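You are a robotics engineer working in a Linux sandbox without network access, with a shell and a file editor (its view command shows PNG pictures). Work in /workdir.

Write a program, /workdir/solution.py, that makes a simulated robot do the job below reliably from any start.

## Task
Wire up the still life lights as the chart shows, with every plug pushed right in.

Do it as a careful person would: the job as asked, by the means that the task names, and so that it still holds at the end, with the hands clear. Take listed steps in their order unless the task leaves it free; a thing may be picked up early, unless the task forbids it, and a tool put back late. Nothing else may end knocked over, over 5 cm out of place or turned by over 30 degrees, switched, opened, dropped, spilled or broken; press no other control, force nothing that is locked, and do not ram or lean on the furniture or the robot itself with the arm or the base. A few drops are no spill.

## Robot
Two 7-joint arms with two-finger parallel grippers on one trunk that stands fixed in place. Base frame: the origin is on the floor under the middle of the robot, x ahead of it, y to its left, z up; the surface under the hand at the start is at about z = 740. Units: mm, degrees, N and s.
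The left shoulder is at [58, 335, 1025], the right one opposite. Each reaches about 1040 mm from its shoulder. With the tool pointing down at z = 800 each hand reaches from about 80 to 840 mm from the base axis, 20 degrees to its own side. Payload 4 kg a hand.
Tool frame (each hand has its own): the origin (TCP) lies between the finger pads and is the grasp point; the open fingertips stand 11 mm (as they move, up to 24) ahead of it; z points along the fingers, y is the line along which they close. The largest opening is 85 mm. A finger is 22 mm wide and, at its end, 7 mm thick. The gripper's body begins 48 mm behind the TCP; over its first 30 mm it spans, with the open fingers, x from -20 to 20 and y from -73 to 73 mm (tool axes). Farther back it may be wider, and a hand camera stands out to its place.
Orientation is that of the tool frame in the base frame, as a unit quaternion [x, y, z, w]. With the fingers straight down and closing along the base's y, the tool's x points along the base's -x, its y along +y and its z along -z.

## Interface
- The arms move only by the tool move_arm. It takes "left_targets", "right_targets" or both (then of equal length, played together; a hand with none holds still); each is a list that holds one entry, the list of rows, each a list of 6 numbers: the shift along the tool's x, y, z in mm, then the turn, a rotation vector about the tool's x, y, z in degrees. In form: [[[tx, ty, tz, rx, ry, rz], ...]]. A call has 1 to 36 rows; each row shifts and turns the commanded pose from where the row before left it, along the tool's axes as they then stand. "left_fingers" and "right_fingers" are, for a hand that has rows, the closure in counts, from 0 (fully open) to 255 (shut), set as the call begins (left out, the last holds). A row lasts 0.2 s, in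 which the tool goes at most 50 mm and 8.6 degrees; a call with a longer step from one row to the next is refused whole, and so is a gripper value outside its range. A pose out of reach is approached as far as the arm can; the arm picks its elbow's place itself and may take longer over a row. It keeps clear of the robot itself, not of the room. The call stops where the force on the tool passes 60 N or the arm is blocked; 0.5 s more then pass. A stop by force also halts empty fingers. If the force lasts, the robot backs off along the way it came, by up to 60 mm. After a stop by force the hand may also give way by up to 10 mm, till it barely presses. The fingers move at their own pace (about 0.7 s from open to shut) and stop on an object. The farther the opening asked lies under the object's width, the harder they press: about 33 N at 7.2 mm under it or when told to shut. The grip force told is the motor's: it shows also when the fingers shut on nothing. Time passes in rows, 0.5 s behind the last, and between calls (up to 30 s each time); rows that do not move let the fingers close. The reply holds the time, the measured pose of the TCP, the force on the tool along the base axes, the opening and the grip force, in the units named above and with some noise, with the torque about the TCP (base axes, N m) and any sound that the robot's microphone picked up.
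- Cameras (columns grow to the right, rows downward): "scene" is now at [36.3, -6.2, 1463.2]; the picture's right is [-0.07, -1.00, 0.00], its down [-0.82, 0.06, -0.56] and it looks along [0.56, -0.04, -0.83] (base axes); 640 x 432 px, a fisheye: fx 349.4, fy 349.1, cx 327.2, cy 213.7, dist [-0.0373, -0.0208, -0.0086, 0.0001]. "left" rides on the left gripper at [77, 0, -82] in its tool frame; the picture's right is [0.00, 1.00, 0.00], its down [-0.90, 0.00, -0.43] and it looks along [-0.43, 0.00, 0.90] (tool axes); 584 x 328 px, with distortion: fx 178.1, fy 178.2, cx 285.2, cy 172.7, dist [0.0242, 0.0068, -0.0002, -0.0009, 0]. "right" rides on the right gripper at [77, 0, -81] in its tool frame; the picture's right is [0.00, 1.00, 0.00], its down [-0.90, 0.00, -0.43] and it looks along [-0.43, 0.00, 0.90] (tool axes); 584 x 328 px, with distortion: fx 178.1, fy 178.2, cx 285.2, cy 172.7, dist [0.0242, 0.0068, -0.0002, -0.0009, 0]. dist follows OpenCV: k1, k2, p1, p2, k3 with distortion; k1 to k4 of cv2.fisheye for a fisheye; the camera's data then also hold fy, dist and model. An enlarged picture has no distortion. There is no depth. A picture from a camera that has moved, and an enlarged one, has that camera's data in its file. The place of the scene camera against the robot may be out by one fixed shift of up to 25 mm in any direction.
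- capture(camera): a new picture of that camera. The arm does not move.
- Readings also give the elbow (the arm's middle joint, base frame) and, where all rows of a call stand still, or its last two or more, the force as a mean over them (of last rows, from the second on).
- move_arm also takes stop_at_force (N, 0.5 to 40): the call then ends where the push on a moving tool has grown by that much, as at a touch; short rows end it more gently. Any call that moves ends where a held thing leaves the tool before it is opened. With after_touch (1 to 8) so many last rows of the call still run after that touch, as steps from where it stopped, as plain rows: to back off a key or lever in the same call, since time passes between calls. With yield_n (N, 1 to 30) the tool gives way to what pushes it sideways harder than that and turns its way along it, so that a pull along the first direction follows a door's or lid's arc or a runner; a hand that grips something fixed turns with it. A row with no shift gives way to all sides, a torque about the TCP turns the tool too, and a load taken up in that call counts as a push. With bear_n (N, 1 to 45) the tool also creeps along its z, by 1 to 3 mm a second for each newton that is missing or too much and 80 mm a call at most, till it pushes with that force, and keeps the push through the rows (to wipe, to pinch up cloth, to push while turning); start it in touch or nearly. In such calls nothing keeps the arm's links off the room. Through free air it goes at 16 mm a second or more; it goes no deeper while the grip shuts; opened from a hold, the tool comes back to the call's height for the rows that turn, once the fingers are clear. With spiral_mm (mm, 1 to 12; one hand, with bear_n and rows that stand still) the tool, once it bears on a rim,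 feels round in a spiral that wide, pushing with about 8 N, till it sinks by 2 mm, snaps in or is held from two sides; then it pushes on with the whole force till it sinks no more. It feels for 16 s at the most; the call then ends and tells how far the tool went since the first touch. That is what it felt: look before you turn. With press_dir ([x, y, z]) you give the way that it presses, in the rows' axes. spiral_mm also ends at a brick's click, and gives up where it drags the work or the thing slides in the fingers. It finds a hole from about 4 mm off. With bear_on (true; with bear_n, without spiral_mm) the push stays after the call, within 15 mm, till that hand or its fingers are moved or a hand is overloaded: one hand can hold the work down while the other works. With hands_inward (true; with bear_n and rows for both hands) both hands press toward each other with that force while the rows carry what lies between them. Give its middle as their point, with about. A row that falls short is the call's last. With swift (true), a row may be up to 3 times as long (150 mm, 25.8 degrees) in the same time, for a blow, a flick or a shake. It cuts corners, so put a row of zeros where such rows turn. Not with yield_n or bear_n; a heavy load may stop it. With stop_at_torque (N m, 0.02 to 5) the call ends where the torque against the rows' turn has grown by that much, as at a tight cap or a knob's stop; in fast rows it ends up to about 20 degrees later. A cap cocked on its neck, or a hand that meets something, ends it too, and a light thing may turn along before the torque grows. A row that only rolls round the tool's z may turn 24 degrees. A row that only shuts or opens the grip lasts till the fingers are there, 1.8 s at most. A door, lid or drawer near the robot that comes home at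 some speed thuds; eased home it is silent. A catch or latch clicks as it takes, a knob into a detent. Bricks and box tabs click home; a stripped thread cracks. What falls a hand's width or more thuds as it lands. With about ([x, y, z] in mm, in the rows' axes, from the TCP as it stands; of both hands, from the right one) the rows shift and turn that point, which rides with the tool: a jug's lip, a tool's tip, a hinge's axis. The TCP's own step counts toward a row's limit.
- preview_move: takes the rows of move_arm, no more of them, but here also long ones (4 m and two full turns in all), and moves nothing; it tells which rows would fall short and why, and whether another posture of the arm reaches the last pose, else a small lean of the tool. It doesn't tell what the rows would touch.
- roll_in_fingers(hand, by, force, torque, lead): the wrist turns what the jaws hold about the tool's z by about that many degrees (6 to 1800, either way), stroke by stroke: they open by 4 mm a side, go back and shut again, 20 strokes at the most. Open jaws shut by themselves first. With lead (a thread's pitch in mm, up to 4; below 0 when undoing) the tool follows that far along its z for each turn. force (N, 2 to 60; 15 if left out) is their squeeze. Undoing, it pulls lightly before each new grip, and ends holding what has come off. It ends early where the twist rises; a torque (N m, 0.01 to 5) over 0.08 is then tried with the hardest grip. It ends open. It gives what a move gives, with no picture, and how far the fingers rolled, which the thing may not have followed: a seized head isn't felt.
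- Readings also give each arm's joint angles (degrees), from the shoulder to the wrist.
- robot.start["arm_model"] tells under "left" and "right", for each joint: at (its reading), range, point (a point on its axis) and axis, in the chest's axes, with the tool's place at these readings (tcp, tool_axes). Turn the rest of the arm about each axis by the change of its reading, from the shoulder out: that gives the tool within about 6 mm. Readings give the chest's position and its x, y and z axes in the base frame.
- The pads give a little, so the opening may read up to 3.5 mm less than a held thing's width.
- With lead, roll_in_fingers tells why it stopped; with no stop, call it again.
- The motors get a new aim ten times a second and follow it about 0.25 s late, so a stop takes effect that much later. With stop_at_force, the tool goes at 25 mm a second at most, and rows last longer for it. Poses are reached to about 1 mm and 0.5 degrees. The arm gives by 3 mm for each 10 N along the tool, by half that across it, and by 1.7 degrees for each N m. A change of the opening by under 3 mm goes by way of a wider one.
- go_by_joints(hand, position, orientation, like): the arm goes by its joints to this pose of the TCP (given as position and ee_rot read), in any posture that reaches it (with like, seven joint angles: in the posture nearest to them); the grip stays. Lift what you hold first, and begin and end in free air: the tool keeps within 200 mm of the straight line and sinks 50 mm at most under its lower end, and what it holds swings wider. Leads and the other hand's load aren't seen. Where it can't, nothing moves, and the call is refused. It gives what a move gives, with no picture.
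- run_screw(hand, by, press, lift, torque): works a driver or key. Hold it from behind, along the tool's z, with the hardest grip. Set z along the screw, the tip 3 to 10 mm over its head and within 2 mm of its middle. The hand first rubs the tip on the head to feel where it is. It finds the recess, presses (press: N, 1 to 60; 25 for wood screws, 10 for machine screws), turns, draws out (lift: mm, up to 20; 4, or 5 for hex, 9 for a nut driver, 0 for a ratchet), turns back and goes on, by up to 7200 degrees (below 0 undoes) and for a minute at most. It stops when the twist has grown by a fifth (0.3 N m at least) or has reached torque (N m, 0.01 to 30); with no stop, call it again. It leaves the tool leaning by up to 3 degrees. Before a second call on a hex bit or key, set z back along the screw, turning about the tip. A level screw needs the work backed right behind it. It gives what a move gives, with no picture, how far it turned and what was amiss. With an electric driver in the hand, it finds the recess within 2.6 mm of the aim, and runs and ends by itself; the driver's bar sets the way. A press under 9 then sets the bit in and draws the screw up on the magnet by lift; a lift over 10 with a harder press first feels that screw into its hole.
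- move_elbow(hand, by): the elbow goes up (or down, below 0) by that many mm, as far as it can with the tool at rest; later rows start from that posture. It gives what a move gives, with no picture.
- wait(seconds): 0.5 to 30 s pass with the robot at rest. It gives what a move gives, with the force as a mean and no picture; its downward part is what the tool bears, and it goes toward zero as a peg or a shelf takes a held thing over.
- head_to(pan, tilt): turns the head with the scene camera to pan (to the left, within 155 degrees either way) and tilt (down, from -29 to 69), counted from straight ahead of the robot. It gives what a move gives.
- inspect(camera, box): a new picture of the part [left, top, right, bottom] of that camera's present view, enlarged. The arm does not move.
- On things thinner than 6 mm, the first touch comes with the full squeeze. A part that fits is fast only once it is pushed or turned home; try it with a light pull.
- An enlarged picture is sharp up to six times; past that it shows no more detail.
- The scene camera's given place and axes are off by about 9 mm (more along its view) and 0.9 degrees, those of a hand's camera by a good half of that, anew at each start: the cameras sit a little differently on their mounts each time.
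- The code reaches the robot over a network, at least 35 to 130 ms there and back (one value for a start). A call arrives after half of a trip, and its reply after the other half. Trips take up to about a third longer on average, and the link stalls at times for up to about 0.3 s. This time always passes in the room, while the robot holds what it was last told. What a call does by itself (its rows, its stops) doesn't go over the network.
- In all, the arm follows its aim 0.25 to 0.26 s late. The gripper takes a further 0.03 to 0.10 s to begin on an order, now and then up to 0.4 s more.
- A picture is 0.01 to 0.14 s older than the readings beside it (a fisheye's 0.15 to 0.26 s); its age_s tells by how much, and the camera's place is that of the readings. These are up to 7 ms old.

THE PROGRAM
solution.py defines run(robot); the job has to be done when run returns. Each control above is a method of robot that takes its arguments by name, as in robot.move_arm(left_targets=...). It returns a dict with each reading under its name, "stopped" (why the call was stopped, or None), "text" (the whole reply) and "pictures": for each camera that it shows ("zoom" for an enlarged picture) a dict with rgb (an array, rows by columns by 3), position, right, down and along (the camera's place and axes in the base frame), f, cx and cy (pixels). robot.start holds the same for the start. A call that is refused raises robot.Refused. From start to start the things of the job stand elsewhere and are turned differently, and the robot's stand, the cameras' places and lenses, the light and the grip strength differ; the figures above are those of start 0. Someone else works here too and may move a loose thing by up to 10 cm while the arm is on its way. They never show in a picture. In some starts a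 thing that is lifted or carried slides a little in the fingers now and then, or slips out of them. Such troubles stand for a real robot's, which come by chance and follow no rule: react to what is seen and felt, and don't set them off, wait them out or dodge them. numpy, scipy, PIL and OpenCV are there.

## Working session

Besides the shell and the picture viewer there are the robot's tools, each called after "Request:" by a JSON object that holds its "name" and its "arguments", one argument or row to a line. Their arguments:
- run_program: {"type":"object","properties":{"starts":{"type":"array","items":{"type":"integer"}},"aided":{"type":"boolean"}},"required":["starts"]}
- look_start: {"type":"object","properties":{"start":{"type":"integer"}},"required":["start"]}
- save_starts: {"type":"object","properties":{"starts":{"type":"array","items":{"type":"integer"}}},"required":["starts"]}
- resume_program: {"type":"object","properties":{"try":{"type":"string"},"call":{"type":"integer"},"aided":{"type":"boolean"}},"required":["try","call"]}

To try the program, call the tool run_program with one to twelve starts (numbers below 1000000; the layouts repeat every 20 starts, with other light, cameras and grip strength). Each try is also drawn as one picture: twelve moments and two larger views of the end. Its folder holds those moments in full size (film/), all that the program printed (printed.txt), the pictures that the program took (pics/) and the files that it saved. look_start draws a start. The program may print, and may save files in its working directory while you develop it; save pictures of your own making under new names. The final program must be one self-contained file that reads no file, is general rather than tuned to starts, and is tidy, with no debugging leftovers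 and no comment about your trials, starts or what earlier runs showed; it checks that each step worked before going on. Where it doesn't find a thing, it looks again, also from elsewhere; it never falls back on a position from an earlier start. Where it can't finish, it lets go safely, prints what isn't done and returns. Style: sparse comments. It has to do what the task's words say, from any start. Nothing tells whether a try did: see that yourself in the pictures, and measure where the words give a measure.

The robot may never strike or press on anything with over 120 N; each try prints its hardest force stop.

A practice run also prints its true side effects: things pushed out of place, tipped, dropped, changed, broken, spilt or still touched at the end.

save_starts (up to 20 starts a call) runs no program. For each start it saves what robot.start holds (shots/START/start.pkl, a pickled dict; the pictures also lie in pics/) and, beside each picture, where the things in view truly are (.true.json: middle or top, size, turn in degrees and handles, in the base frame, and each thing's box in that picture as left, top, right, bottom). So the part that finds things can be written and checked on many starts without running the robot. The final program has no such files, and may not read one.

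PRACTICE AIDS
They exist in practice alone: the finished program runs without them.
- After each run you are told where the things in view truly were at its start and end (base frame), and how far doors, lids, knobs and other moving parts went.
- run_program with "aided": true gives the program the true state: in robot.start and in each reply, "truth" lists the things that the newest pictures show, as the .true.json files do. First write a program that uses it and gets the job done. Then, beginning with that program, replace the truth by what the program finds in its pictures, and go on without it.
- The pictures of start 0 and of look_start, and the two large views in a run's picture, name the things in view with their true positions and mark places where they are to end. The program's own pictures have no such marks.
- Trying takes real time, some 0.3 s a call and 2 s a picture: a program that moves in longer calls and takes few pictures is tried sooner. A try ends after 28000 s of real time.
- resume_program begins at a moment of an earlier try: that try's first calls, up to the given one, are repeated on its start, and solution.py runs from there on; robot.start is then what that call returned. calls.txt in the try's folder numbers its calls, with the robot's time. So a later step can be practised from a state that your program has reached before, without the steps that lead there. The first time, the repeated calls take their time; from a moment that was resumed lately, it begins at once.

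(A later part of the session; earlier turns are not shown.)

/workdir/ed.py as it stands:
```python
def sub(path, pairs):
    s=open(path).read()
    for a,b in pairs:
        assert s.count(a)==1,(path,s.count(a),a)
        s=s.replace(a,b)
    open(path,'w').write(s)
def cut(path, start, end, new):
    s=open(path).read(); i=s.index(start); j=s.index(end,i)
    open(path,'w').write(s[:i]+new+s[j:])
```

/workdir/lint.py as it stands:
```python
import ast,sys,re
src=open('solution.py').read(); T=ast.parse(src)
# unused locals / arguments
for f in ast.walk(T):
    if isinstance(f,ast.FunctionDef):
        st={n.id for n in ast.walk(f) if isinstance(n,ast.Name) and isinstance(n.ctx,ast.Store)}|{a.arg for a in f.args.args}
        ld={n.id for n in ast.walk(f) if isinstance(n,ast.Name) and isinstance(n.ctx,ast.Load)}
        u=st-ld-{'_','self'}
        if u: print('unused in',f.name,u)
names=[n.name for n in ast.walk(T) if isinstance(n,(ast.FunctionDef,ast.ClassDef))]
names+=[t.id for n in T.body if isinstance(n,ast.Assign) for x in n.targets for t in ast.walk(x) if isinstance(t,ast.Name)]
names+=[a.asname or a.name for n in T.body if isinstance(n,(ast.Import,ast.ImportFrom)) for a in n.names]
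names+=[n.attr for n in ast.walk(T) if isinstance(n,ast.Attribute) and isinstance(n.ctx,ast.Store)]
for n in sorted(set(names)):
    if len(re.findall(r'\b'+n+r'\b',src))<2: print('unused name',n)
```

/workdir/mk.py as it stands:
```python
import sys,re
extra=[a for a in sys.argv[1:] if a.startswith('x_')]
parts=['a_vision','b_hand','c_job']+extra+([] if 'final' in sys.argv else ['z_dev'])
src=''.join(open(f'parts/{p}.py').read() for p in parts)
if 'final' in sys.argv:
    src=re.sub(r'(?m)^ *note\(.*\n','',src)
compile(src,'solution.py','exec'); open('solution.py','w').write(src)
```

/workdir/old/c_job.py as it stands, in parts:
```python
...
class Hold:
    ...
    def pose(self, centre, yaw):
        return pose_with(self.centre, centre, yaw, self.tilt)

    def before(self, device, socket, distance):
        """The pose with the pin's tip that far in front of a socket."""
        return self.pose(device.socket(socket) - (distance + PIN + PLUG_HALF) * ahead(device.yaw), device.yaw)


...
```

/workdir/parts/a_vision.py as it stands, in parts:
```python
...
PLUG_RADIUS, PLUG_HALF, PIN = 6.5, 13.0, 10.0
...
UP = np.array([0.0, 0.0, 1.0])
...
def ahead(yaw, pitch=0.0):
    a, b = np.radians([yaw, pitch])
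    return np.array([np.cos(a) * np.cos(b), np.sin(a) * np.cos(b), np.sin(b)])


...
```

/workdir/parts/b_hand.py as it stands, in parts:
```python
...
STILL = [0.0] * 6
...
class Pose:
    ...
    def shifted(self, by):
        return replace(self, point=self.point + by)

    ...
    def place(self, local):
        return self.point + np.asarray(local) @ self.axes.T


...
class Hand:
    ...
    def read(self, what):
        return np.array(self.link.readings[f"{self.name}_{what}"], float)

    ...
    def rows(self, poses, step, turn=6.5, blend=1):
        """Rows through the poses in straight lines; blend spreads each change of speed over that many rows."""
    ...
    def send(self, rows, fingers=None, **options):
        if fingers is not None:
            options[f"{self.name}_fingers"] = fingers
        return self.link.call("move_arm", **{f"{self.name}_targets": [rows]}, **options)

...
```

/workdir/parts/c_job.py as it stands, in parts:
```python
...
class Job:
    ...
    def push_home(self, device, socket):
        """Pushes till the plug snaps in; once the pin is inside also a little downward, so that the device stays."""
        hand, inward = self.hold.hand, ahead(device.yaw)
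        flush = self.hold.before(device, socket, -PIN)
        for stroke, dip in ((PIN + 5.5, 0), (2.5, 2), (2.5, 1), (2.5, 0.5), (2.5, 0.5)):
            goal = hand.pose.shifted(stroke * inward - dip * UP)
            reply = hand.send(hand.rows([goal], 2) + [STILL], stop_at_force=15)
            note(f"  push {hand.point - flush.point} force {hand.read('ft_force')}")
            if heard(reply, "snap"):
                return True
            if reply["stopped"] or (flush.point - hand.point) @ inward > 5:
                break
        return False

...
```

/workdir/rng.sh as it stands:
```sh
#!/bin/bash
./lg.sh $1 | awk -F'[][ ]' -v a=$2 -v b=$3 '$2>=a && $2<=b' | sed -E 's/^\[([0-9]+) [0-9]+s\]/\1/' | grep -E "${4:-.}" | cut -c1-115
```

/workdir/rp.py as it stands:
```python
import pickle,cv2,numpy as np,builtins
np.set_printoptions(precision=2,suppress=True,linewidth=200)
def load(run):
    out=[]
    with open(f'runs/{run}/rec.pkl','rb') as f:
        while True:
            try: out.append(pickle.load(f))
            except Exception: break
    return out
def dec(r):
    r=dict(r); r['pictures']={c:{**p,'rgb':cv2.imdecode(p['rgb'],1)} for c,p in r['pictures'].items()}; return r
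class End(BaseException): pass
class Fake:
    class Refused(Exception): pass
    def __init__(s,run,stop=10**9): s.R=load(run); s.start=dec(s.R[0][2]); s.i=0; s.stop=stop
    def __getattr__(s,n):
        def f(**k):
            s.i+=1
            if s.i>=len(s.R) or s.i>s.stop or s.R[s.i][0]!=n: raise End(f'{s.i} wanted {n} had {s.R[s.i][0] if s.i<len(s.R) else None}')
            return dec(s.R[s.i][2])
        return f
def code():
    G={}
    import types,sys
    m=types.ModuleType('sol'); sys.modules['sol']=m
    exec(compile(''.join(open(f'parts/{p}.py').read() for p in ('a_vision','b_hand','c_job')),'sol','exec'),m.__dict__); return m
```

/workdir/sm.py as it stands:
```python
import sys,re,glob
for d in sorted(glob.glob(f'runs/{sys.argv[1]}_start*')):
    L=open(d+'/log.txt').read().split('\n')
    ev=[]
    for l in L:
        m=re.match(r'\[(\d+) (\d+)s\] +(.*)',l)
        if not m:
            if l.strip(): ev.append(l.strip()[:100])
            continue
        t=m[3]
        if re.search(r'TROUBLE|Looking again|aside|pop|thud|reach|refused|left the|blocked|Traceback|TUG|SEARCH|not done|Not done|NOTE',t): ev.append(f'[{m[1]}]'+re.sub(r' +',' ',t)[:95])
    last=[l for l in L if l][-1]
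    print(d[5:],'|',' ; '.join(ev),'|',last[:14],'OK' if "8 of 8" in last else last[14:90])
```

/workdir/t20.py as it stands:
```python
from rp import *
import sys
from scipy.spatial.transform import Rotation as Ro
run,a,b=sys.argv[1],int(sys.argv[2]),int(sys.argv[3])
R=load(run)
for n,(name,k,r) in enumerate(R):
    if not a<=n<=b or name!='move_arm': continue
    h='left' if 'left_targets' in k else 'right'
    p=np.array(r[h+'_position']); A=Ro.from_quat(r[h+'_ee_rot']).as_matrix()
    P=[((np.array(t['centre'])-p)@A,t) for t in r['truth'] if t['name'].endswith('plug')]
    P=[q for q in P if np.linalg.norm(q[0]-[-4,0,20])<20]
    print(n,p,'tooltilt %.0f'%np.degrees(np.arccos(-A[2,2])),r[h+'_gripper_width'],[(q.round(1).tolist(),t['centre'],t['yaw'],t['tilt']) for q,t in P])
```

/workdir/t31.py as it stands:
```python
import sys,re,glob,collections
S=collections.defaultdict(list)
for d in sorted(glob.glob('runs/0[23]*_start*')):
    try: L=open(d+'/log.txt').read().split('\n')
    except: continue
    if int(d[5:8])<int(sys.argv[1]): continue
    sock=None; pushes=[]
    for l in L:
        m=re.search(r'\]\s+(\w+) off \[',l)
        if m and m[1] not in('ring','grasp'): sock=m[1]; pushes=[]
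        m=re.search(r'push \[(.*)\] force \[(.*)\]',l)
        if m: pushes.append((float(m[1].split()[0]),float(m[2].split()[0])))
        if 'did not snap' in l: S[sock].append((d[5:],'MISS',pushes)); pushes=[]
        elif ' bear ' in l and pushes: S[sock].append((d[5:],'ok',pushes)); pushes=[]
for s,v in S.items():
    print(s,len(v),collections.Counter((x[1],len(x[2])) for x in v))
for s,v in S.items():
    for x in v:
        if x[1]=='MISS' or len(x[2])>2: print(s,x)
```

Request:
{"name": "run_program", "arguments": {
  "starts": [244,258,259,235,118,115,205,209,202,110],
  "aided": true
}}

```text
start 244: the program ran to its end; ended at 724 s after 418 calls; force stops 0; side effects: none; picture: runs/038_start244/film.png
truly, at the start (base frame, mm): green lead middle [440.0, 275.0, 742.0]; green plug middle [548.0, 252.0, 746.0], turned -115.0 degrees; green plug middle [526.0, 207.0, 746.0], turned -115.0 degrees; white lead middle [447.0, 45.0, 743.0]; white plug middle [521.0, 126.0, 746.0], turned -55.0 degrees; white plug middle [550.0, 85.0, 746.0], turned -56.0 degrees; black lead middle [460.0, -75.0, 743.0]; black plug middle [568.0, -100.0, 746.0], turned -117.0 degrees; black plug middle [546.0, -144.0, 746.0], turned -116.0 degrees; yellow lead middle [433.0, -184.0, 744.0]; yellow plug middle [539.0, -214.0, 746.0], turned -118.0 degrees; yellow plug middle [517.0, -257.0, 746.0], turned -118.0 degrees; blue spotlight middle [700.0, -184.0, 807.0], turned -90.0 degrees; cream spotlight middle [696.0, -289.0, 807.0], turned -90.0 degrees; lamp dimmer middle [677.0, 2.0, 777.0], turned -88.0 degrees; battery pack middle [676.0, 179.0, 782.0], turned -89.0 degrees
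truly, at the end (base frame, mm): green lead middle [529.0, -178.0, 766.0]; green plug middle [618.0, -289.0, 779.0], turned 92.0 degrees; green plug middle [622.0, -22.0, 780.0], turned -89.0 degrees; white lead middle [514.0, -128.0, 755.0]; white plug middle [622.0, -72.0, 780.0], turned -90.0 degrees; white plug middle [622.0, -179.0, 779.0], turned -91.0 degrees; black lead middle [509.0, 124.0, 758.0]; black plug middle [613.0, 178.0, 780.0], turned -89.0 degrees; black plug middle [622.0, 77.0, 780.0], turned -89.0 degrees; yellow lead middle [531.0, 186.0, 771.0]; yellow plug middle [622.0, 28.0, 780.0], turned -90.0 degrees; yellow plug middle [622.0, 310.0, 780.0], turned 91.0 degrees

start 258: the program ran to its end; ended at 732 s after 433 calls; force stops 0; side effects: none; picture: runs/038_start258/film.png
truly, at the start (base frame, mm): green lead middle [423.0, 219.0, 742.0]; green plug middle [525.0, 177.0, 746.0], turned -126.0 degrees; green plug middle [496.0, 137.0, 746.0], turned -126.0 degrees; white lead middle [423.0, -59.0, 744.0]; white plug middle [528.0, -22.0, 746.0], turned -82.0 degrees; white plug middle [534.0, -74.0, 747.0], turned -87.0 degrees; black lead middle [440.0, -152.0, 744.0]; black plug middle [549.0, -108.0, 746.0], turned -83.0 degrees; black plug middle [543.0, -166.0, 746.0], turned -81.0 degrees; yellow lead middle [448.0, -293.0, 743.0]; yellow plug middle [539.0, -251.0, 746.0], turned -79.0 degrees; yellow plug middle [565.0, -290.0, 746.0], turned -78.0 degrees; battery pack middle [663.0, 84.0, 782.0], turned -93.0 degrees; red spotlight middle [682.0, 201.0, 807.0], turned -91.0 degrees; lamp dimmer middle [672.0, -99.0, 777.0], turned -88.0 degrees; blue spotlight middle [696.0, -266.0, 807.0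], turned -88.0 degrees
truly, at the end (base frame, mm): green lead middle [526.0, -271.0, 793.0]; green plug middle [622.0, -390.0, 779.0], turned 90.0 degrees; green plug middle [622.0, -124.0, 780.0], turned -89.0 degrees; white lead middle [527.0, -251.0, 780.0]; white plug middle [618.0, -264.0, 780.0], turned 92.0 degrees; white plug middle [623.0, -174.0, 780.0], turned -90.0 degrees; black lead middle [503.0, 30.0, 756.0]; black plug middle [600.0, 88.0, 780.0], turned -94.0 degrees; black plug middle [622.0, -24.0, 779.0], turned -89.0 degrees; yellow lead middle [525.0, 85.0, 771.0]; yellow plug middle [607.0, 208.0, 780.0], turned -89.0 degrees; yellow plug middle [623.0, -74.0, 779.0], turned 90.0 degrees

start 259: the program ran to its end; ended at 840 s after 472 calls; force stops 0; side effects: none; picture: runs/038_start259/film.png
truly, at the start (base frame, mm): green lead middle [373.0, 122.0, 742.0]; green plug middle [482.0, 103.0, 746.0], turned -113.0 degrees; green plug middle [462.0, 57.0, 746.0], turned -113.0 degrees; white lead middle [364.0, -113.0, 743.0]; white plug middle [458.0, -55.0, 746.0], turned -72.0 degrees; white plug middle [473.0, -103.0, 746.0], turned -72.0 degrees; black lead middle [346.0, -204.0, 743.0]; black plug middle [457.0, -196.0, 747.0], turned -96.0 degrees; black plug middle [447.0, -243.0, 746.0], turned -98.0 degrees; yellow lead middle [281.0, -379.0, 741.0]; yellow plug middle [375.0, -321.0, 746.0], turned -71.0 degrees; yellow plug middle [391.0, -368.0, 746.0], turned -71.0 degrees; cream spotlight middle [598.0, -380.0, 807.0], turned -87.0 degrees; battery pack middle [585.0, 90.0, 782.0], turned -90.0 degrees; blue spotlight middle [597.0, -271.0, 807.0], turned -94.0 degrees; red spotlight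 middle [596.0, 203.0, 807.0], turned -90.0 degrees
truly, at the end (base frame, mm): green lead middle [416.0, -249.0, 760.0]; green plug middle [519.0, -118.0, 780.0], turned -90.0 degrees; green plug middle [521.0, -383.0, 780.0], turned -88.0 degrees; white lead middle [424.0, -247.0, 774.0]; white plug middle [520.0, -260.0, 780.0], turned 86.0 degrees; white plug middle [518.0, -167.0, 780.0], turned -92.0 degrees; black lead middle [439.0, 22.0, 760.0]; black plug middle [522.0, -17.0, 780.0], turned -92.0 degrees; black plug middle [522.0, 91.0, 780.0], turned -91.0 degrees; yellow lead middle [425.0, 73.0, 757.0]; yellow plug middle [522.0, 211.0, 780.0], turned -91.0 degrees; yellow plug middle [520.0, -67.0, 780.0], turned -92.0 degrees

start 235: the program ran to its end; ended at 714 s after 424 calls; force stops 0; side effects: none; picture: runs/038_start235/film.png
truly, at the start (base frame, mm): green lead middle [309.0, 279.0, 742.0]; green plug middle [407.0, 328.0, 746.0], turned -77.0 degrees; green plug middle [419.0, 279.0, 746.0], turned -77.0 degrees; white lead middle [315.0, 27.0, 742.0]; white plug middle [422.0, 52.0, 746.0], turned -91.0 degrees; white plug middle [423.0, 1.0, 746.0], turned -90.0 degrees; black lead middle [310.0, -48.0, 744.0]; black plug middle [414.0, -103.0, 746.0], turned -131.0 degrees; black plug middle [370.0, -129.0, 746.0], turned -123.0 degrees; yellow lead middle [315.0, -300.0, 742.0]; yellow plug middle [391.0, -221.0, 746.0], turned -58.0 degrees; yellow plug middle [418.0, -263.0, 746.0], turned -58.0 degrees; battery pack middle [516.0, 188.0, 782.0], turned -90.0 degrees; red spotlight middle [546.0, 303.0, 807.0], turned -90.0 degrees; blue spotlight middle [550.0, -185.0, 807.0], turned -90.0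 degrees; cream spotlight middle [549.0, -290.0, 807.0], turned -90.0 degrees
truly, at the end (base frame, mm): green lead middle [367.0, -155.0, 758.0]; green plug middle [461.0, -23.0, 780.0], turned -95.0 degrees; green plug middle [472.0, -289.0, 780.0], turned -91.0 degrees; white lead middle [357.0, -126.0, 755.0]; white plug middle [456.0, -73.0, 780.0], turned -95.0 degrees; white plug middle [472.0, -180.0, 780.0], turned -90.0 degrees; black lead middle [382.0, 161.0, 765.0]; black plug middle [470.0, 77.0, 780.0], turned -95.0 degrees; black plug middle [453.0, 188.0, 780.0], turned -91.0 degrees; yellow lead middle [371.0, 171.0, 761.0]; yellow plug middle [472.0, 310.0, 780.0], turned -90.0 degrees; yellow plug middle [465.0, 27.0, 780.0], turned -96.0 degrees

start 118: the program ran to its end; ended at 763 s after 438 calls; force stops 0; side effects: none; picture: runs/038_start118/film.png
truly, at the start (base frame, mm): green lead middle [423.0, 219.0, 742.0]; green plug middle [525.0, 177.0, 746.0], turned -126.0 degrees; green plug middle [496.0, 136.0, 746.0], turned -126.0 degrees; white lead middle [423.0, -59.0, 744.0]; white plug middle [528.0, -23.0, 746.0], turned -82.0 degrees; white plug middle [534.0, -74.0, 747.0], turned -87.0 degrees; black lead middle [440.0, -152.0, 744.0]; black plug middle [549.0, -109.0, 746.0], turned -83.0 degrees; black plug middle [543.0, -166.0, 746.0], turned -81.0 degrees; yellow lead middle [448.0, -293.0, 743.0]; yellow plug middle [539.0, -251.0, 746.0], turned -79.0 degrees; yellow plug middle [565.0, -291.0, 746.0], turned -78.0 degrees; cream spotlight middle [699.0, -390.0, 807.0], turned -90.0 degrees; blue spotlight middle [696.0, -266.0, 807.0], turned -88.0 degrees; battery pack middle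 [663.0, 84.0, 782.0], turned -93.0 degrees; red spotlight middle [682.0, 201.0, 807.0], turned -91.0 degrees
truly, at the end (base frame, mm): green lead middle [526.0, -268.0, 794.0]; green plug middle [622.0, -389.0, 780.0], turned 89.0 degrees; green plug middle [620.0, -123.0, 780.0], turned -90.0 degrees; white lead middle [518.0, -247.0, 776.0]; white plug middle [618.0, -264.0, 780.0], turned 92.0 degrees; white plug middle [620.0, -173.0, 780.0], turned -91.0 degrees; black lead middle [503.0, 31.0, 756.0]; black plug middle [600.0, 88.0, 780.0], turned -93.0 degrees; black plug middle [622.0, -24.0, 780.0], turned -90.0 degrees; yellow lead middle [524.0, 87.0, 773.0]; yellow plug middle [608.0, 208.0, 780.0], turned -90.0 degrees; yellow plug middle [621.0, -73.0, 780.0], turned 88.0 degrees

start 115: the program ran to its end; ended at 758 s after 462 calls; force stops 0; side effects: none; picture: runs/038_start115/film.png
truly, at the start (base frame, mm): green lead middle [308.0, 279.0, 742.0]; green plug middle [407.0, 328.0, 746.0], turned -77.0 degrees; green plug middle [418.0, 279.0, 746.0], turned -77.0 degrees; white lead middle [315.0, 27.0, 742.0]; white plug middle [422.0, 52.0, 746.0], turned -91.0 degrees; white plug middle [423.0, 2.0, 746.0], turned -90.0 degrees; black lead middle [310.0, -48.0, 744.0]; black plug middle [414.0, -103.0, 746.0], turned -131.0 degrees; black plug middle [370.0, -129.0, 746.0], turned -123.0 degrees; yellow lead middle [315.0, -300.0, 742.0]; yellow plug middle [392.0, -221.0, 746.0], turned -58.0 degrees; yellow plug middle [418.0, -263.0, 746.0], turned -58.0 degrees; cream spotlight middle [549.0, -290.0, 807.0], turned -90.0 degrees; blue spotlight middle [550.0, -184.0, 807.0], turned -90.0 degrees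; battery pack middle [516.0, 188.0, 782.0], turned -90.0 degrees; red spotlight middle [546.0, 303.0, 807.0], turned -90.0 degrees
truly, at the end (base frame, mm): green lead middle [369.0, -155.0, 758.0]; green plug middle [464.0, -26.0, 780.0], turned -92.0 degrees; green plug middle [472.0, -291.0, 780.0], turned -89.0 degrees; white lead middle [360.0, -133.0, 755.0]; white plug middle [461.0, -76.0, 780.0], turned -94.0 degrees; white plug middle [472.0, -181.0, 780.0], turned -89.0 degrees; black lead middle [381.0, 157.0, 764.0]; black plug middle [471.0, 74.0, 780.0], turned -93.0 degrees; black plug middle [453.0, 188.0, 780.0], turned -90.0 degrees; yellow lead middle [373.0, 167.0, 764.0]; yellow plug middle [468.0, 24.0, 780.0], turned 86.0 degrees; yellow plug middle [472.0, 310.0, 780.0], turned 91.0 degrees

start 205: the program ran to its end; ended at 696 s after 408 calls; force stops 0; side effects: none; picture: runs/038_start205/film.png
truly, at the start (base frame, mm): green lead middle [361.0, 335.0, 742.0]; green plug middle [471.0, 328.0, 746.0], turned -106.0 degrees; green plug middle [457.0, 280.0, 746.0], turned -106.0 degrees; white lead middle [340.0, 85.0, 742.0]; white plug middle [450.0, 87.0, 746.0], turned -102.0 degrees; white plug middle [439.0, 39.0, 746.0], turned -102.0 degrees; black lead middle [322.0, -93.0, 742.0]; black plug middle [410.0, -26.0, 746.0], turned -66.0 degrees; black plug middle [430.0, -72.0, 746.0], turned -66.0 degrees; yellow lead middle [306.0, -243.0, 742.0]; yellow plug middle [400.0, -187.0, 746.0], turned -73.0 degrees; yellow plug middle [415.0, -234.0, 746.0], turned -73.0 degrees; blue spotlight middle [599.0, -127.0, 807.0], turned -91.0 degrees; cream spotlight middle [599.0, -240.0,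 807.0], turned -90.0 degrees; lamp dimmer middle [572.0, 51.0, 777.0], turned -84.0 degrees; battery pack middle [567.0, 236.0, 782.0], turned -96.0 degrees
truly, at the end (base frame, mm): green lead middle [428.0, -127.0, 767.0]; green plug middle [522.0, -240.0, 780.0], turned 90.0 degrees; green plug middle [520.0, 29.0, 779.0], turned -89.0 degrees; white lead middle [413.0, -74.0, 756.0]; white plug middle [521.0, -21.0, 780.0], turned -89.0 degrees; white plug middle [521.0, -122.0, 780.0], turned -91.0 degrees; black lead middle [404.0, 186.0, 757.0]; black plug middle [504.0, 243.0, 780.0], turned -97.0 degrees; black plug middle [519.0, 129.0, 780.0], turned -88.0 degrees; yellow lead middle [430.0, 237.0, 770.0]; yellow plug middle [520.0, 79.0, 779.0], turned -88.0 degrees; yellow plug middle [522.0, 360.0, 780.0], turned 90.0 degrees

start 209: the program ran to its end; ended at 670 s after 394 calls; force stops 0; side effects: none; picture: runs/038_start209/film.png
truly, at the start (base frame, mm): green lead middle [436.0, 103.0, 742.0]; green plug middle [535.0, 150.0, 746.0], turned -77.0 degrees; green plug middle [546.0, 101.0, 746.0], turned -77.0 degrees; white lead middle [382.0, 21.0, 744.0]; white plug middle [477.0, 88.0, 746.0], turned -72.0 degrees; white plug middle [485.0, 29.0, 746.0], turned -68.0 degrees; black lead middle [399.0, -120.0, 744.0]; black plug middle [509.0, -145.0, 746.0], turned -110.0 degrees; black plug middle [483.0, -188.0, 746.0], turned -118.0 degrees; yellow lead middle [292.0, -276.0, 731.0]; yellow plug middle [393.0, -236.0, 746.0], turned -82.0 degrees; yellow plug middle [400.0, -283.0, 747.0], turned -81.0 degrees; battery pack middle [635.0, 140.0, 782.0], turned -90.0 degrees; red spotlight middle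 [644.0, 259.0, 807.0], turned -85.0 degrees; cream spotlight middle [649.0, -340.0, 807.0], turned -90.0 degrees; blue spotlight middle [650.0, -234.0, 807.0], turned -90.0 degrees
truly, at the end (base frame, mm): green lead middle [464.0, -210.0, 759.0]; green plug middle [565.0, -80.0, 780.0], turned -91.0 degrees; green plug middle [572.0, -340.0, 780.0], turned -90.0 degrees; white lead middle [472.0, -216.0, 772.0]; white plug middle [572.0, -230.0, 780.0], turned 91.0 degrees; white plug middle [563.0, -130.0, 780.0], turned -92.0 degrees; black lead middle [462.0, 80.0, 755.0]; black plug middle [572.0, 140.0, 780.0], turned -90.0 degrees; black plug middle [569.0, 20.0, 780.0], turned -91.0 degrees; yellow lead middle [472.0, 113.0, 759.0]; yellow plug middle [570.0, 259.0, 780.0], turned -84.0 degrees; yellow plug middle [567.0, -30.0, 780.0], turned -93.0 degrees

start 202: the program ran to its end; ended at 770 s after 457 calls; force stops 0; side effects: none; picture: runs/038_start202/film.png
truly, at the start (base frame, mm): green lead middle [430.0, 171.0, 742.0]; green plug middle [526.0, 223.0, 746.0], turned -75.0 degrees; green plug middle [540.0, 175.0, 746.0], turned -75.0 degrees; white lead middle [437.0, 4.0, 744.0]; white plug middle [548.0, -3.0, 746.0], turned -109.0 degrees; white plug middle [532.0, -49.0, 747.0], turned -108.0 degrees; black lead middle [452.0, -83.0, 742.0]; black plug middle [560.0, -104.0, 746.0], turned -114.0 degrees; black plug middle [539.0, -150.0, 746.0], turned -114.0 degrees; yellow lead middle [409.0, -251.0, 742.0]; yellow plug middle [519.0, -252.0, 746.0], turned -104.0 degrees; yellow plug middle [507.0, -301.0, 746.0], turned -104.0 degrees; battery pack middle [685.0, 140.0, 782.0], turned -90.0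 degrees; red spotlight middle [683.0, 251.0, 807.0], turned -88.0 degrees; blue spotlight middle [700.0, -234.0, 807.0], turned -90.0 degrees; lamp dimmer middle [677.0, -58.0, 777.0], turned -95.0 degrees
truly, at the end (base frame, mm): green lead middle [519.0, -209.0, 755.0]; green plug middle [615.0, -81.0, 780.0], turned -93.0 degrees; green plug middle [622.0, -340.0, 780.0], turned -90.0 degrees; white lead middle [514.0, -210.0, 773.0]; white plug middle [622.0, -229.0, 780.0], turned 89.0 degrees; white plug middle [612.0, -130.0, 780.0], turned -93.0 degrees; black lead middle [513.0, 82.0, 755.0]; black plug middle [622.0, 140.0, 780.0], turned -90.0 degrees; black plug middle [621.0, 20.0, 779.0], turned -94.0 degrees; yellow lead middle [517.0, 111.0, 759.0]; yellow plug middle [608.0, 256.0, 780.0], turned -88.0 degrees; yellow plug middle [618.0, -30.0, 780.0], turned -94.0 degrees

start 110: the program ran to its end; ended at 820 s after 477 calls; force stops 0; side effects: none; picture: runs/038_start110/film.png
truly, at the start (base frame, mm): green lead middle [341.0, 118.0, 742.0]; green plug middle [425.0, 185.0, 746.0], turned -64.0 degrees; green plug middle [448.0, 141.0, 746.0], turned -65.0 degrees; white lead middle [355.0, -29.0, 743.0]; white plug middle [462.0, -6.0, 746.0], turned -90.0 degrees; white plug middle [463.0, -57.0, 746.0], turned -90.0 degrees; black lead middle [366.0, -236.0, 743.0]; black plug middle [454.0, -170.0, 746.0], turned -64.0 degrees; black plug middle [475.0, -214.0, 746.0], turned -63.0 degrees; yellow lead middle [327.0, -328.0, 742.0]; yellow plug middle [429.0, -291.0, 747.0], turned -86.0 degrees; yellow plug middle [437.0, -340.0, 746.0], turned -83.0 degrees; blue spotlight middle [600.0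, -234.0, 807.0], turned -90.0 degrees; cream spotlight middle [599.0, -340.0, 807.0], turned -90.0 degrees; battery pack middle [560.0, 133.0, 782.0], turned -90.0 degrees; red spotlight middle [589.0, 255.0, 807.0], turned -95.0 degrees
truly, at the end (base frame, mm): green lead middle [420.0, -205.0, 758.0]; green plug middle [519.0, -76.0, 780.0], turned -91.0 degrees; green plug middle [522.0, -339.0, 780.0], turned -91.0 degrees; white lead middle [412.0, -174.0, 756.0]; white plug middle [517.0, -126.0, 780.0], turned -92.0 degrees; white plug middle [522.0, -230.0, 780.0], turned -91.0 degrees; black lead middle [428.0, 106.0, 769.0]; black plug middle [497.0, 133.0, 780.0], turned 91.0 degrees; black plug middle [521.0, 25.0, 779.0], turned 87.0 degrees; yellow lead middle [429.0, 138.0, 774.0]; yellow plug middle [520.0, -25.0, 780.0], turned -92.0 degrees; yellow plug middle [515.0, 268.0, 780.0], turned 85.0 degrees
```

```bash
cd /workdir && python sm.py 038 && python chk.py 038 && python t31.py 38
```

```text
038_start110 | [77]TUG black near [ -26. -135. 6.5] ; [152]> heard: thud ; [152]> stopped in row 28 (right hand): the held thing left the tool; the commanded pose is now the m ; [152]Looking again: stopped in row 28 (right hand): the held thing left the tool. | [477 820s] 8 o OK
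038_start115 | [240]aside at [-117.9 -317.8 6.5] | [462 758s] 8 o OK
038_start118 | [227]aside at [ -90. -281.7 6.5] | [438 762s] 8 o OK
038_start202 | [356]Looking again: the yellow plug did not snap into 1. ; [358]aside at [-105. 17.6 6.5] | [457 770s] 8 o OK
038_start205 |  | [408 696s] 8 o OK
038_start209 |  | [394 670s] 8 o OK
038_start235 |  | [424 714s] 8 o OK
038_start244 |  | [418 724s] 8 o OK
038_start258 |  | [433 732s] 8 o OK
038_start259 | [358]NOTE unplug 1 ; [367]> heard: pop ; [375]aside at [-91.3 25. 6.5] | [472 840s] 8 o OK
038_start110 RE -0.1 1 0.9 OU 0.0 IN 1.6 2 0.1 CR -1.0 3 0.4 BL 0.0 | moved 1 lamp dimmer, turned 1 cream spotlight
038_start115 RE -1.0 1 -0.1 OU 0.0 IN 0.4 2 0.4 CR -1.0 3 -0.1 BL -0.1 | moved 8 lamp dimmer, turned 1 lamp dimmer
038_start118 RE -0.9 1 0.4 OU 0.1 IN 0.3 2 0.6 CR -1.0 3 -0.3 BL -0.0 | moved 12 lamp dimmer, turned 3 lamp dimmer
038_start202 RE -0.2 1 0.4 OU 0.0 IN 0.1 2 0.8 CR -1.0 3 1.2 BL 0.0 | moved 3 lamp dimmer, turned 2 lamp dimmer
038_start205 RE -1.0 1 0.6 OU 0.4 IN 0.7 2 1.4 CR -1.0 3 1.3 BL 0.1 | moved 13 lamp dimmer, turned 5 lamp dimmer
038_start209 RE -1.3 1 -0.1 OU 0.0 IN -0.3 2 0.2 CR -1.0 3 0.4 BL 0.0 | moved 13 lamp dimmer, turned 1 lamp dimmer
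038_start235 RE -1.0 1 0.5 OU 0.0 IN -0.2 2 0.1 CR -1.0 3 0.7 BL 0.0 | moved 5 lamp dimmer, turned 2 lamp dimmer
038_start244 RE -1.0 1 1.0 OU 0.0 IN 1.0 2 1.0 CR 0.0 3 1.0 BL 0.0 | moved 9 lamp dimmer, turned 2 lamp dimmer
038_start258 RE 0.1 1 0.0 OU 0.1 IN 1.0 2 1.0 CR -1.0 3 0.0 BL -0.1 | moved 14 lamp dimmer, turned 2 lamp dimmer
038_start259 RE -0.9 1 0.9 OU 0.0 IN 0.7 2 0.1 CR -0.9 3 -0.6 BL -0.5 | moved 11 lamp dimmer, turned 1 red spotlight
3 10 Counter({('ok', 2): 7, ('ok', 1): 3})
BLUE 10 Counter({('ok', 2): 6, ('ok', 1): 4})
2 10 Counter({('ok', 2): 9, ('ok', 3): 1})
CREAM 10 Counter({('ok', 2): 6, ('ok', 1): 4})
IN 10 Counter({('ok', 2): 7, ('ok', 3): 2, ('ok', 4): 1})
OUT 10 Counter({('ok', 2): 9, ('ok', 1): 1})
1 12 Counter({('ok', 2): 10, ('MISS', 1): 1, ('ok', 1): 1})
RED 10 Counter({('ok', 2): 6, ('ok', 1): 3, ('ok', 3): 1})
2 ('038_start205', 'ok', [(-3.9, -10.3), (-1.7, -10.6), (-0.1, -13.9)])
IN ('038_start110', 'ok', [(-3.2, -5.5), (-2.6, -9.7), (-1.6, -12.3), (1.3, -10.3)])
IN ('038_start118', 'ok', [(-1.2, -7.0), (1.4, -6.8), (4.2, -7.7)])
IN ('038_start244', 'ok', [(-2.5, -7.2), (0.5, -7.2), (2.0, -9.5)])
1 ('038_start202', 'MISS', [(-8.2, -1.3)])
RED ('038_start244', 'ok', [(-2.6, -7.9), (1.3, -7.7), (3.3, -8.6)])
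```

```bash
cd /workdir && python - <<'EOF'
from ed import sub
sub('parts/c_job.py',[('''        """Pushes till the plug snaps in; once the pin is inside also a little downward, so that the device stays."""
        hand, inward = self.hold.hand, ahead(device.yaw)
        flush = self.hold.before(device, socket, -PIN)
        for stroke, dip in ((PIN + 5.5, 0), (2.5, 2), (2.5, 1), (2.5, 0.5), (2.5, 0.5)):
            goal = hand.pose.shifted(stroke * inward - dip * UP)
            reply = hand.send(hand.rows([goal], 2) + [STILL], stop_at_force=15)
''','''        """Pushes till the plug snaps in; where the device gives way, also a little downward, to keep it in place."""
        hand, inward = self.hold.hand, ahead(device.yaw)
        flush = self.hold.before(device, socket, -PIN)
        for stroke in (PIN + 5.5, 2.5, 2.5, 2.5, 2.5):
            dip = 1.5 if (hand.point - flush.point) @ inward > 0 and hand.read("ft_force")[2] < 4 else 0
            goal = hand.pose.shifted(stroke * inward - dip * UP)
            reply = hand.send(hand.rows([goal], 2) + [STILL], stop_at_force=15)
''')])
EOF
python mk.py && python lint.py; ./rng.sh 038_start259 330 380; ./rng.sh 038_start110 70 100;  ./rng.sh 038_start110 135 165; python t20.py 038_start202 340 356
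```

```text
unused name __getattr__
331 landing [417.6 233.3 740. ] True
338 1 off [-1.8 1.9 0. ] yaw 0.9
338 yaw -0.6 True
342 ring off [-0.3 -0.2 0. ]
344 push [-2.7 -0.8 0.3] force [-7.4 -2.8 1.5]
345 > heard: snap
345 push [0.7 -0.8 0.3] force [-7.3 -3.1 3.5]
346 bear [-9.7 -2.8 5. ] at [509.3 -69.3 799.6]
347 bear [-13.3 -1.3 5.6] at [510.9 -68.6 799.2]
354 CONNECT yellow
354 yellow plugs [(([-30., 283.]), 56, 1.28)]
356 BRING yellow
358 NOTE unplug 1
366 grasp off [1.1 -0.1 0.3] force [0.3 -0.8 0.6] width 12.7
367 > heard: pop
368 landing [417.6 233.3 740. ] True
375 aside at [-91.3 25. 6.5]
377 > stopped in row 12 (right hand)
77 CLEAR black
77 black plugs [(([-26., -135.]), 60, 1.26)]
77 TUG black near [-26. -135. 6.5]
86 grasp off [0.2 0.4 0. ] force [-0.6 -0.4 0.4] width 3.4
138 plug [-68.1 -5.7 6.4] yaw -0.1 pitch -2.0 misfit 0.06
145 grasp off [-0.4 0.9 0. ] force [0.6 -1.4 0.4] width 12.7
147 landing [415.3 -248.8 740. ] True
152 > heard: thud
152 > stopped in row 28 (right hand): the held thing left the tool; the commanded pose is now the measured one
152 Looking again: stopped in row 28 (right hand): the held thing left the tool.
159 BRING white
161 white plugs [(([-127., -228.]), 26, 1.29), (([-188., -229.]), 60, 1.25)]
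162 right takes [-127. -228.] skew 0 crowd 0.0
340 [ 545.9 -613.9  767.2] tooltilt 10 12.9 [([-4.5, 0.2, 21.3], [554.0, -615.0, 747.0], -99.0, 90)]
341 [ 546.7 -614.5  778.9] tooltilt 10 12.9 [([-4.7, 0.6, 21.0], [555.0, -615.0, 759.0], -99.0, 90)]
342 [ 544.3 -611.5  875. ] tooltilt 10 12.9 [([-4.2, -0.4, 21.1], [552.0, -613.0, 855.0], -98.0, 90)]
343 [ 520.7 -619.7 1209.6] tooltilt 55 12.9 [([-4.6, -0.4, 21.5], [536.0, -633.0, 1201.0], -129.0, 134)]
345 [ 519.8 -617.6 1428.6] tooltilt 55 12.9 [([-4.1, 0.2, 21.0], [535.0, -630.0, 1420.0], -129.0, 135)]
346 [ 511.9  291.8 1300. ] tooltilt 62 12.9 [([-4.4, 0.5, 22.8], [527.0, 308.0, 1293.0], -39.0, 141)]
347 [436.2 186.6 924.6] tooltilt 16 12.9 [([-3.8, 0.3, 23.5], [443.0, 194.0, 903.0], -44.0, 94)]
348 [585.1  -6.6 885. ] tooltilt 10 12.9 [([-3.8, -0.1, 24.0], [593.0, -7.0, 862.0], -93.0, 88)]
350 [579.6 -27.4 855.5] tooltilt 10 12.9 [([-3.4, -0.1, 23.5], [587.0, -28.0, 833.0], -93.0, 88)]
351 [585.7 -28.1 800.9] tooltilt 10 12.9 [([-4.2, 0.5, 24.0], [594.0, -28.0, 778.0], -93.0, 88)]
353 [597.9 -28.4 799.5] tooltilt 10 12.9 [([-4.1, -0.3, 23.6], [606.0, -29.0, 777.0], -93.0, 88)]
354 [597.5 -28.3 800.5] tooltilt 10 12.9 [([-4.5, -0.1, 23.6], [606.0, -29.0, 778.0], -93.0, 88)]
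355 [602.3 -28.3 801.8] tooltilt 9 12.9 [([-4.1, -0.2, 23.7], [610.0, -29.0, 779.0], -94.0, 88)]
356 [570.5 -26.5 801.6] tooltilt 9 12.9 [([-3.9, 0.0, 23.5], [578.0, -27.0, 779.0], -94.0, 88)]
```

Request:
{"name": "run_program", "arguments": {
  "starts": [244,258,259,118,115,205],
  "aided": true
}}

```text
start 244: the program ran to its end; ended at 766 s after 446 calls; force stops 0; side effects: none; picture: runs/039_start244/film.png
truly, at the start (base frame, mm): green lead middle [440.0, 275.0, 742.0]; green plug middle [548.0, 252.0, 746.0], turned -115.0 degrees; green plug middle [526.0, 207.0, 746.0], turned -115.0 degrees; white lead middle [447.0, 45.0, 743.0]; white plug middle [521.0, 126.0, 746.0], turned -55.0 degrees; white plug middle [550.0, 85.0, 746.0], turned -56.0 degrees; black lead middle [460.0, -75.0, 743.0]; black plug middle [568.0, -100.0, 746.0], turned -117.0 degrees; black plug middle [546.0, -144.0, 746.0], turned -116.0 degrees; yellow lead middle [433.0, -184.0, 744.0]; yellow plug middle [539.0, -214.0, 746.0], turned -118.0 degrees; yellow plug middle [517.0, -257.0, 746.0], turned -118.0 degrees; blue spotlight middle [700.0, -184.0, 807.0], turned -90.0 degrees; cream spotlight middle [696.0, -289.0, 807.0], turned -90.0 degrees; lamp dimmer middle [677.0, 2.0, 777.0], turned -88.0 degrees; battery pack middle [676.0, 179.0, 782.0], turned -89.0 degrees
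truly, at the end (base frame, mm): green lead middle [528.0, -175.0, 767.0]; green plug middle [618.0, -288.0, 780.0], turned 89.0 degrees; green plug middle [623.0, -21.0, 779.0], turned -89.0 degrees; white lead middle [514.0, -126.0, 756.0]; white plug middle [623.0, -71.0, 780.0], turned -90.0 degrees; white plug middle [622.0, -179.0, 780.0], turned -91.0 degrees; black lead middle [511.0, 125.0, 755.0]; black plug middle [613.0, 178.0, 780.0], turned -89.0 degrees; black plug middle [622.0, 79.0, 780.0], turned -89.0 degrees; yellow lead middle [526.0, 169.0, 759.0]; yellow plug middle [622.0, 310.0, 780.0], turned -89.0 degrees; yellow plug middle [623.0, 29.0, 780.0], turned -90.0 degrees

start 258: the program ran to its end; ended at 965 s after 577 calls; force stops 0; side effects: none; picture: runs/039_start258/film.png
truly, at the start (base frame, mm): green lead middle [423.0, 219.0, 742.0]; green plug middle [525.0, 177.0, 746.0], turned -126.0 degrees; green plug middle [496.0, 137.0, 746.0], turned -126.0 degrees; white lead middle [423.0, -59.0, 744.0]; white plug middle [528.0, -22.0, 746.0], turned -82.0 degrees; white plug middle [534.0, -74.0, 747.0], turned -87.0 degrees; black lead middle [440.0, -152.0, 744.0]; black plug middle [549.0, -108.0, 746.0], turned -83.0 degrees; black plug middle [543.0, -166.0, 746.0], turned -81.0 degrees; yellow lead middle [448.0, -293.0, 743.0]; yellow plug middle [539.0, -251.0, 746.0], turned -79.0 degrees; yellow plug middle [565.0, -290.0, 746.0], turned -78.0 degrees; battery pack middle [663.0, 84.0, 782.0], turned -93.0 degrees; red spotlight middle [682.0, 201.0, 807.0], turned -91.0 degrees; lamp dimmer middle [672.0, -99.0, 777.0], turned -88.0 degrees; blue spotlight middle [696.0, -266.0, 807.0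], turned -88.0 degrees
truly, at the end (base frame, mm): green lead middle [526.0, -275.0, 764.0]; green plug middle [622.0, -390.0, 780.0], turned 89.0 degrees; green plug middle [622.0, -123.0, 780.0], turned -90.0 degrees; white lead middle [523.0, -254.0, 778.0]; white plug middle [619.0, -263.0, 780.0], turned 92.0 degrees; white plug middle [622.0, -173.0, 779.0], turned -90.0 degrees; black lead middle [504.0, 30.0, 754.0]; black plug middle [600.0, 88.0, 780.0], turned -94.0 degrees; black plug middle [622.0, -23.0, 780.0], turned -90.0 degrees; yellow lead middle [518.0, 64.0, 760.0]; yellow plug middle [607.0, 208.0, 780.0], turned -89.0 degrees; yellow plug middle [622.0, -73.0, 780.0], turned -91.0 degrees

start 259: the program ran to its end; ended at 725 s after 412 calls; force stops 0; side effects: none; picture: runs/039_start259/film.png
truly, at the start (base frame, mm): green lead middle [373.0, 122.0, 742.0]; green plug middle [482.0, 103.0, 746.0], turned -113.0 degrees; green plug middle [462.0, 57.0, 746.0], turned -113.0 degrees; white lead middle [364.0, -113.0, 743.0]; white plug middle [458.0, -55.0, 746.0], turned -72.0 degrees; white plug middle [473.0, -103.0, 746.0], turned -72.0 degrees; black lead middle [346.0, -204.0, 743.0]; black plug middle [457.0, -196.0, 747.0], turned -96.0 degrees; black plug middle [447.0, -243.0, 746.0], turned -98.0 degrees; yellow lead middle [281.0, -379.0, 741.0]; yellow plug middle [375.0, -321.0, 746.0], turned -71.0 degrees; yellow plug middle [391.0, -368.0, 746.0], turned -71.0 degrees; cream spotlight middle [598.0, -380.0, 807.0], turned -87.0 degrees; battery pack middle [585.0, 90.0, 782.0], turned -90.0 degrees; blue spotlight middle [597.0, -271.0, 807.0], turned -94.0 degrees; red spotlight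 middle [596.0, 203.0, 807.0], turned -90.0 degrees
truly, at the end (base frame, mm): green lead middle [421.0, -254.0, 755.0]; green plug middle [523.0, -120.0, 780.0], turned -89.0 degrees; green plug middle [521.0, -382.0, 780.0], turned -89.0 degrees; white lead middle [423.0, -251.0, 777.0]; white plug middle [520.0, -260.0, 780.0], turned 86.0 degrees; white plug middle [522.0, -170.0, 780.0], turned -91.0 degrees; black lead middle [415.0, 32.0, 755.0]; black plug middle [522.0, 90.0, 780.0], turned -90.0 degrees; black plug middle [522.0, -20.0, 780.0], turned -89.0 degrees; yellow lead middle [427.0, 68.0, 761.0]; yellow plug middle [523.0, -70.0, 780.0], turned 90.0 degrees; yellow plug middle [522.0, 210.0, 780.0], turned 90.0 degrees

start 118: the program ran to its end; ended at 722 s after 412 calls; force stops 0; side effects: none; picture: runs/039_start118/film.png
truly, at the start (base frame, mm): green lead middle [423.0, 219.0, 742.0]; green plug middle [525.0, 177.0, 746.0], turned -126.0 degrees; green plug middle [496.0, 136.0, 746.0], turned -126.0 degrees; white lead middle [423.0, -59.0, 744.0]; white plug middle [528.0, -23.0, 746.0], turned -82.0 degrees; white plug middle [534.0, -74.0, 747.0], turned -87.0 degrees; black lead middle [440.0, -152.0, 744.0]; black plug middle [549.0, -109.0, 746.0], turned -83.0 degrees; black plug middle [543.0, -166.0, 746.0], turned -81.0 degrees; yellow lead middle [448.0, -293.0, 743.0]; yellow plug middle [539.0, -251.0, 746.0], turned -79.0 degrees; yellow plug middle [565.0, -291.0, 746.0], turned -78.0 degrees; cream spotlight middle [699.0, -390.0, 807.0], turned -90.0 degrees; blue spotlight middle [696.0, -266.0, 807.0], turned -88.0 degrees; battery pack middle [663.0, 84.0, 782.0], turned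 -93.0 degrees; red spotlight middle [682.0, 201.0, 807.0], turned -91.0 degrees
truly, at the end (base frame, mm): green lead middle [528.0, -271.0, 794.0]; green plug middle [622.0, -388.0, 780.0], turned 89.0 degrees; green plug middle [623.0, -124.0, 780.0], turned -89.0 degrees; white lead middle [525.0, -251.0, 779.0]; white plug middle [618.0, -264.0, 780.0], turned 91.0 degrees; white plug middle [623.0, -174.0, 780.0], turned -90.0 degrees; black lead middle [504.0, 28.0, 756.0]; black plug middle [600.0, 88.0, 780.0], turned -93.0 degrees; black plug middle [622.0, -24.0, 780.0], turned -89.0 degrees; yellow lead middle [526.0, 87.0, 772.0]; yellow plug middle [608.0, 209.0, 780.0], turned -91.0 degrees; yellow plug middle [623.0, -74.0, 780.0], turned 89.0 degrees

start 115: the program ran to its end; ended at 719 s after 433 calls; force stops 0; side effects: none; picture: runs/039_start115/film.png
truly, at the start (base frame, mm): green lead middle [308.0, 279.0, 742.0]; green plug middle [407.0, 328.0, 746.0], turned -77.0 degrees; green plug middle [418.0, 279.0, 746.0], turned -77.0 degrees; white lead middle [315.0, 27.0, 742.0]; white plug middle [422.0, 52.0, 746.0], turned -91.0 degrees; white plug middle [423.0, 2.0, 746.0], turned -90.0 degrees; black lead middle [310.0, -48.0, 744.0]; black plug middle [414.0, -103.0, 746.0], turned -131.0 degrees; black plug middle [370.0, -129.0, 746.0], turned -123.0 degrees; yellow lead middle [315.0, -300.0, 742.0]; yellow plug middle [392.0, -221.0, 746.0], turned -58.0 degrees; yellow plug middle [418.0, -263.0, 746.0], turned -58.0 degrees; cream spotlight middle [549.0, -290.0, 807.0], turned -90.0 degrees; blue spotlight middle [550.0, -184.0, 807.0], turned -90.0 degrees; battery pack middle [516.0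, 188.0, 782.0], turned -90.0 degrees; red spotlight middle [546.0, 303.0, 807.0], turned -90.0 degrees
truly, at the end (base frame, mm): green lead middle [371.0, -159.0, 758.0]; green plug middle [471.0, -30.0, 779.0], turned -90.0 degrees; green plug middle [472.0, -290.0, 780.0], turned -90.0 degrees; white lead middle [364.0, -130.0, 755.0]; white plug middle [470.0, -80.0, 780.0], turned -90.0 degrees; white plug middle [472.0, -180.0, 780.0], turned -89.0 degrees; black lead middle [355.0, 125.0, 755.0]; black plug middle [453.0, 188.0, 780.0], turned -90.0 degrees; black plug middle [472.0, 70.0, 780.0], turned -91.0 degrees; yellow lead middle [375.0, 165.0, 762.0]; yellow plug middle [471.0, 309.0, 780.0], turned -89.0 degrees; yellow plug middle [471.0, 20.0, 780.0], turned -91.0 degrees

start 205: the program ran to its end; ended at 815 s after 493 calls; force stops 0; side effects: none; picture: runs/039_start205/film.png
truly, at the start (base frame, mm): green lead middle [361.0, 335.0, 742.0]; green plug middle [471.0, 328.0, 746.0], turned -106.0 degrees; green plug middle [457.0, 280.0, 746.0], turned -106.0 degrees; white lead middle [340.0, 85.0, 742.0]; white plug middle [450.0, 87.0, 746.0], turned -102.0 degrees; white plug middle [439.0, 39.0, 746.0], turned -102.0 degrees; black lead middle [322.0, -93.0, 742.0]; black plug middle [410.0, -26.0, 746.0], turned -66.0 degrees; black plug middle [430.0, -72.0, 746.0], turned -66.0 degrees; yellow lead middle [306.0, -243.0, 742.0]; yellow plug middle [400.0, -187.0, 746.0], turned -73.0 degrees; yellow plug middle [415.0, -234.0, 746.0], turned -73.0 degrees; blue spotlight middle [599.0, -127.0, 807.0], turned -91.0 degrees; cream spotlight middle [599.0, -240.0, 807.0], turned -90.0 degrees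; lamp dimmer middle [572.0, 51.0, 777.0], turned -84.0 degrees; battery pack middle [567.0, 236.0, 782.0], turned -96.0 degrees
truly, at the end (base frame, mm): green lead middle [429.0, -126.0, 767.0]; green plug middle [522.0, -238.0, 780.0], turned 90.0 degrees; green plug middle [523.0, 28.0, 780.0], turned -90.0 degrees; white lead middle [414.0, -76.0, 756.0]; white plug middle [523.0, -22.0, 780.0], turned -90.0 degrees; white plug middle [521.0, -123.0, 780.0], turned -89.0 degrees; black lead middle [406.0, 188.0, 755.0]; black plug middle [504.0, 243.0, 780.0], turned -96.0 degrees; black plug middle [522.0, 128.0, 780.0], turned -89.0 degrees; yellow lead middle [426.0, 217.0, 762.0]; yellow plug middle [523.0, 78.0, 780.0], turned 90.0 degrees; yellow plug middle [522.0, 359.0, 779.0], turned 91.0 degrees
```

```bash
cd /workdir && python sm.py 039 && python chk.py 039 && python t31.py 39
```

```text
039_start115 | [102]> refused go_by_joints it found no way there; nothing moved | [433 719s] 8 o OK
039_start118 |  | [412 722s] 8 o OK
039_start205 | [276]Looking again: the black plug did not snap into IN. ; [278]aside at [-106. 70.9 6.5] ; [305]NOTE ring by outline ; [391]Looking again: the yellow plug did not snap into 1. ; [393]aside at [-106.7 15.1 6.5] | [493 815s] 8 o OK
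039_start244 | [272]Looking again: the black plug did not snap into IN. ; [274]aside at [-94.7 72.4 6.5] | [446 766s] 8 o OK
039_start258 | [341]NOTE shallow ; [342]aside at [ -87.8 -525.6 6.5] ; [363]Looking again: the yellow plug is not squarely in the fingers. ; [382]Looking again: the yellow plug is not squarely in the fingers. ; [403]Looking again: the yellow plug is not squarely in the fingers. ; [412]TUG yellow near [ -92. -516. 6.5] ; [467]Looking again: the yellow plug did not snap into 1. ; [469]aside at [-117.5 13.7 6.5] | [577 965s] 8 o OK
039_start259 |  | [412 725s] 8 o OK
039_start115 RE 0.0 1 0.4 OU 0.0 IN 0.3 2 -0.4 CR -1.0 3 -0.3 BL 0.0 | moved 13 lamp dimmer, turned 2 lamp dimmer
039_start118 RE -0.9 1 0.0 OU 0.1 IN 1.0 2 0.0 CR -1.0 3 0.0 BL -0.0 | moved 14 lamp dimmer, turned 2 lamp dimmer
039_start205 RE 0.0 1 0.0 OU 0.4 IN 1.0 2 0.0 CR -1.0 3 0.0 BL 0.0 | moved 14 lamp dimmer, turned 6 lamp dimmer
039_start244 RE 0.0 1 0.0 OU 0.0 IN 1.0 2 0.0 CR 0.0 3 0.0 BL 0.0 | moved 9 lamp dimmer, turned 2 lamp dimmer
039_start258 RE 0.0 1 0.0 OU 0.1 IN 0.0 2 0.0 CR -1.0 3 0.0 BL -0.1 | moved 13 lamp dimmer, turned 2 lamp dimmer
039_start259 RE -1.0 1 0.0 OU 0.0 IN 1.0 2 0.0 CR -1.0 3 1.0 BL 0.6 | moved 14 lamp dimmer, turned 1 lamp dimmer
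3 6 Counter({('ok', 1): 3, ('ok', 2): 3})
BLUE 6 Counter({('ok', 1): 4, ('ok', 2): 2})
2 6 Counter({('ok', 2): 5, ('ok', 1): 1})
CREAM 6 Counter({('ok', 2): 3, ('ok', 1): 3})
IN 8 Counter({('ok', 3): 3, ('MISS', 5): 2, ('ok', 2): 2, ('ok', 1): 1})
OUT 6 Counter({('ok', 2): 4, ('ok', 1): 2})
1 8 Counter({('ok', 2): 3, ('ok', 1): 3, ('MISS', 1): 2})
RED 6 Counter({('ok', 2): 5, ('ok', 1): 1})
IN ('039_start115', 'ok', [(-3.0, -8.8), (-0.1, -7.9), (1.5, -9.4)])
IN ('039_start118', 'ok', [(-0.2, -6.4), (0.8, -6.8), (3.4, -9.1)])
IN ('039_start205', 'MISS', [(-4.0, -8.1), (-1.5, -7.2), (0.6, -7.2), (2.9, -8.4), (7.4, -4.0)])
IN ('039_start244', 'MISS', [(-0.6, -5.0), (1.9, -5.9), (5.0, -7.1), (6.1, -7.0), (8.8, -10.3)])
IN ('039_start259', 'ok', [(-1.3, -5.5), (0.1, -7.4), (3.5, -6.5)])
1 ('039_start205', 'MISS', [(-8.6, -0.8)])
1 ('039_start258', 'MISS', [(-7.6, -1.2)])
```

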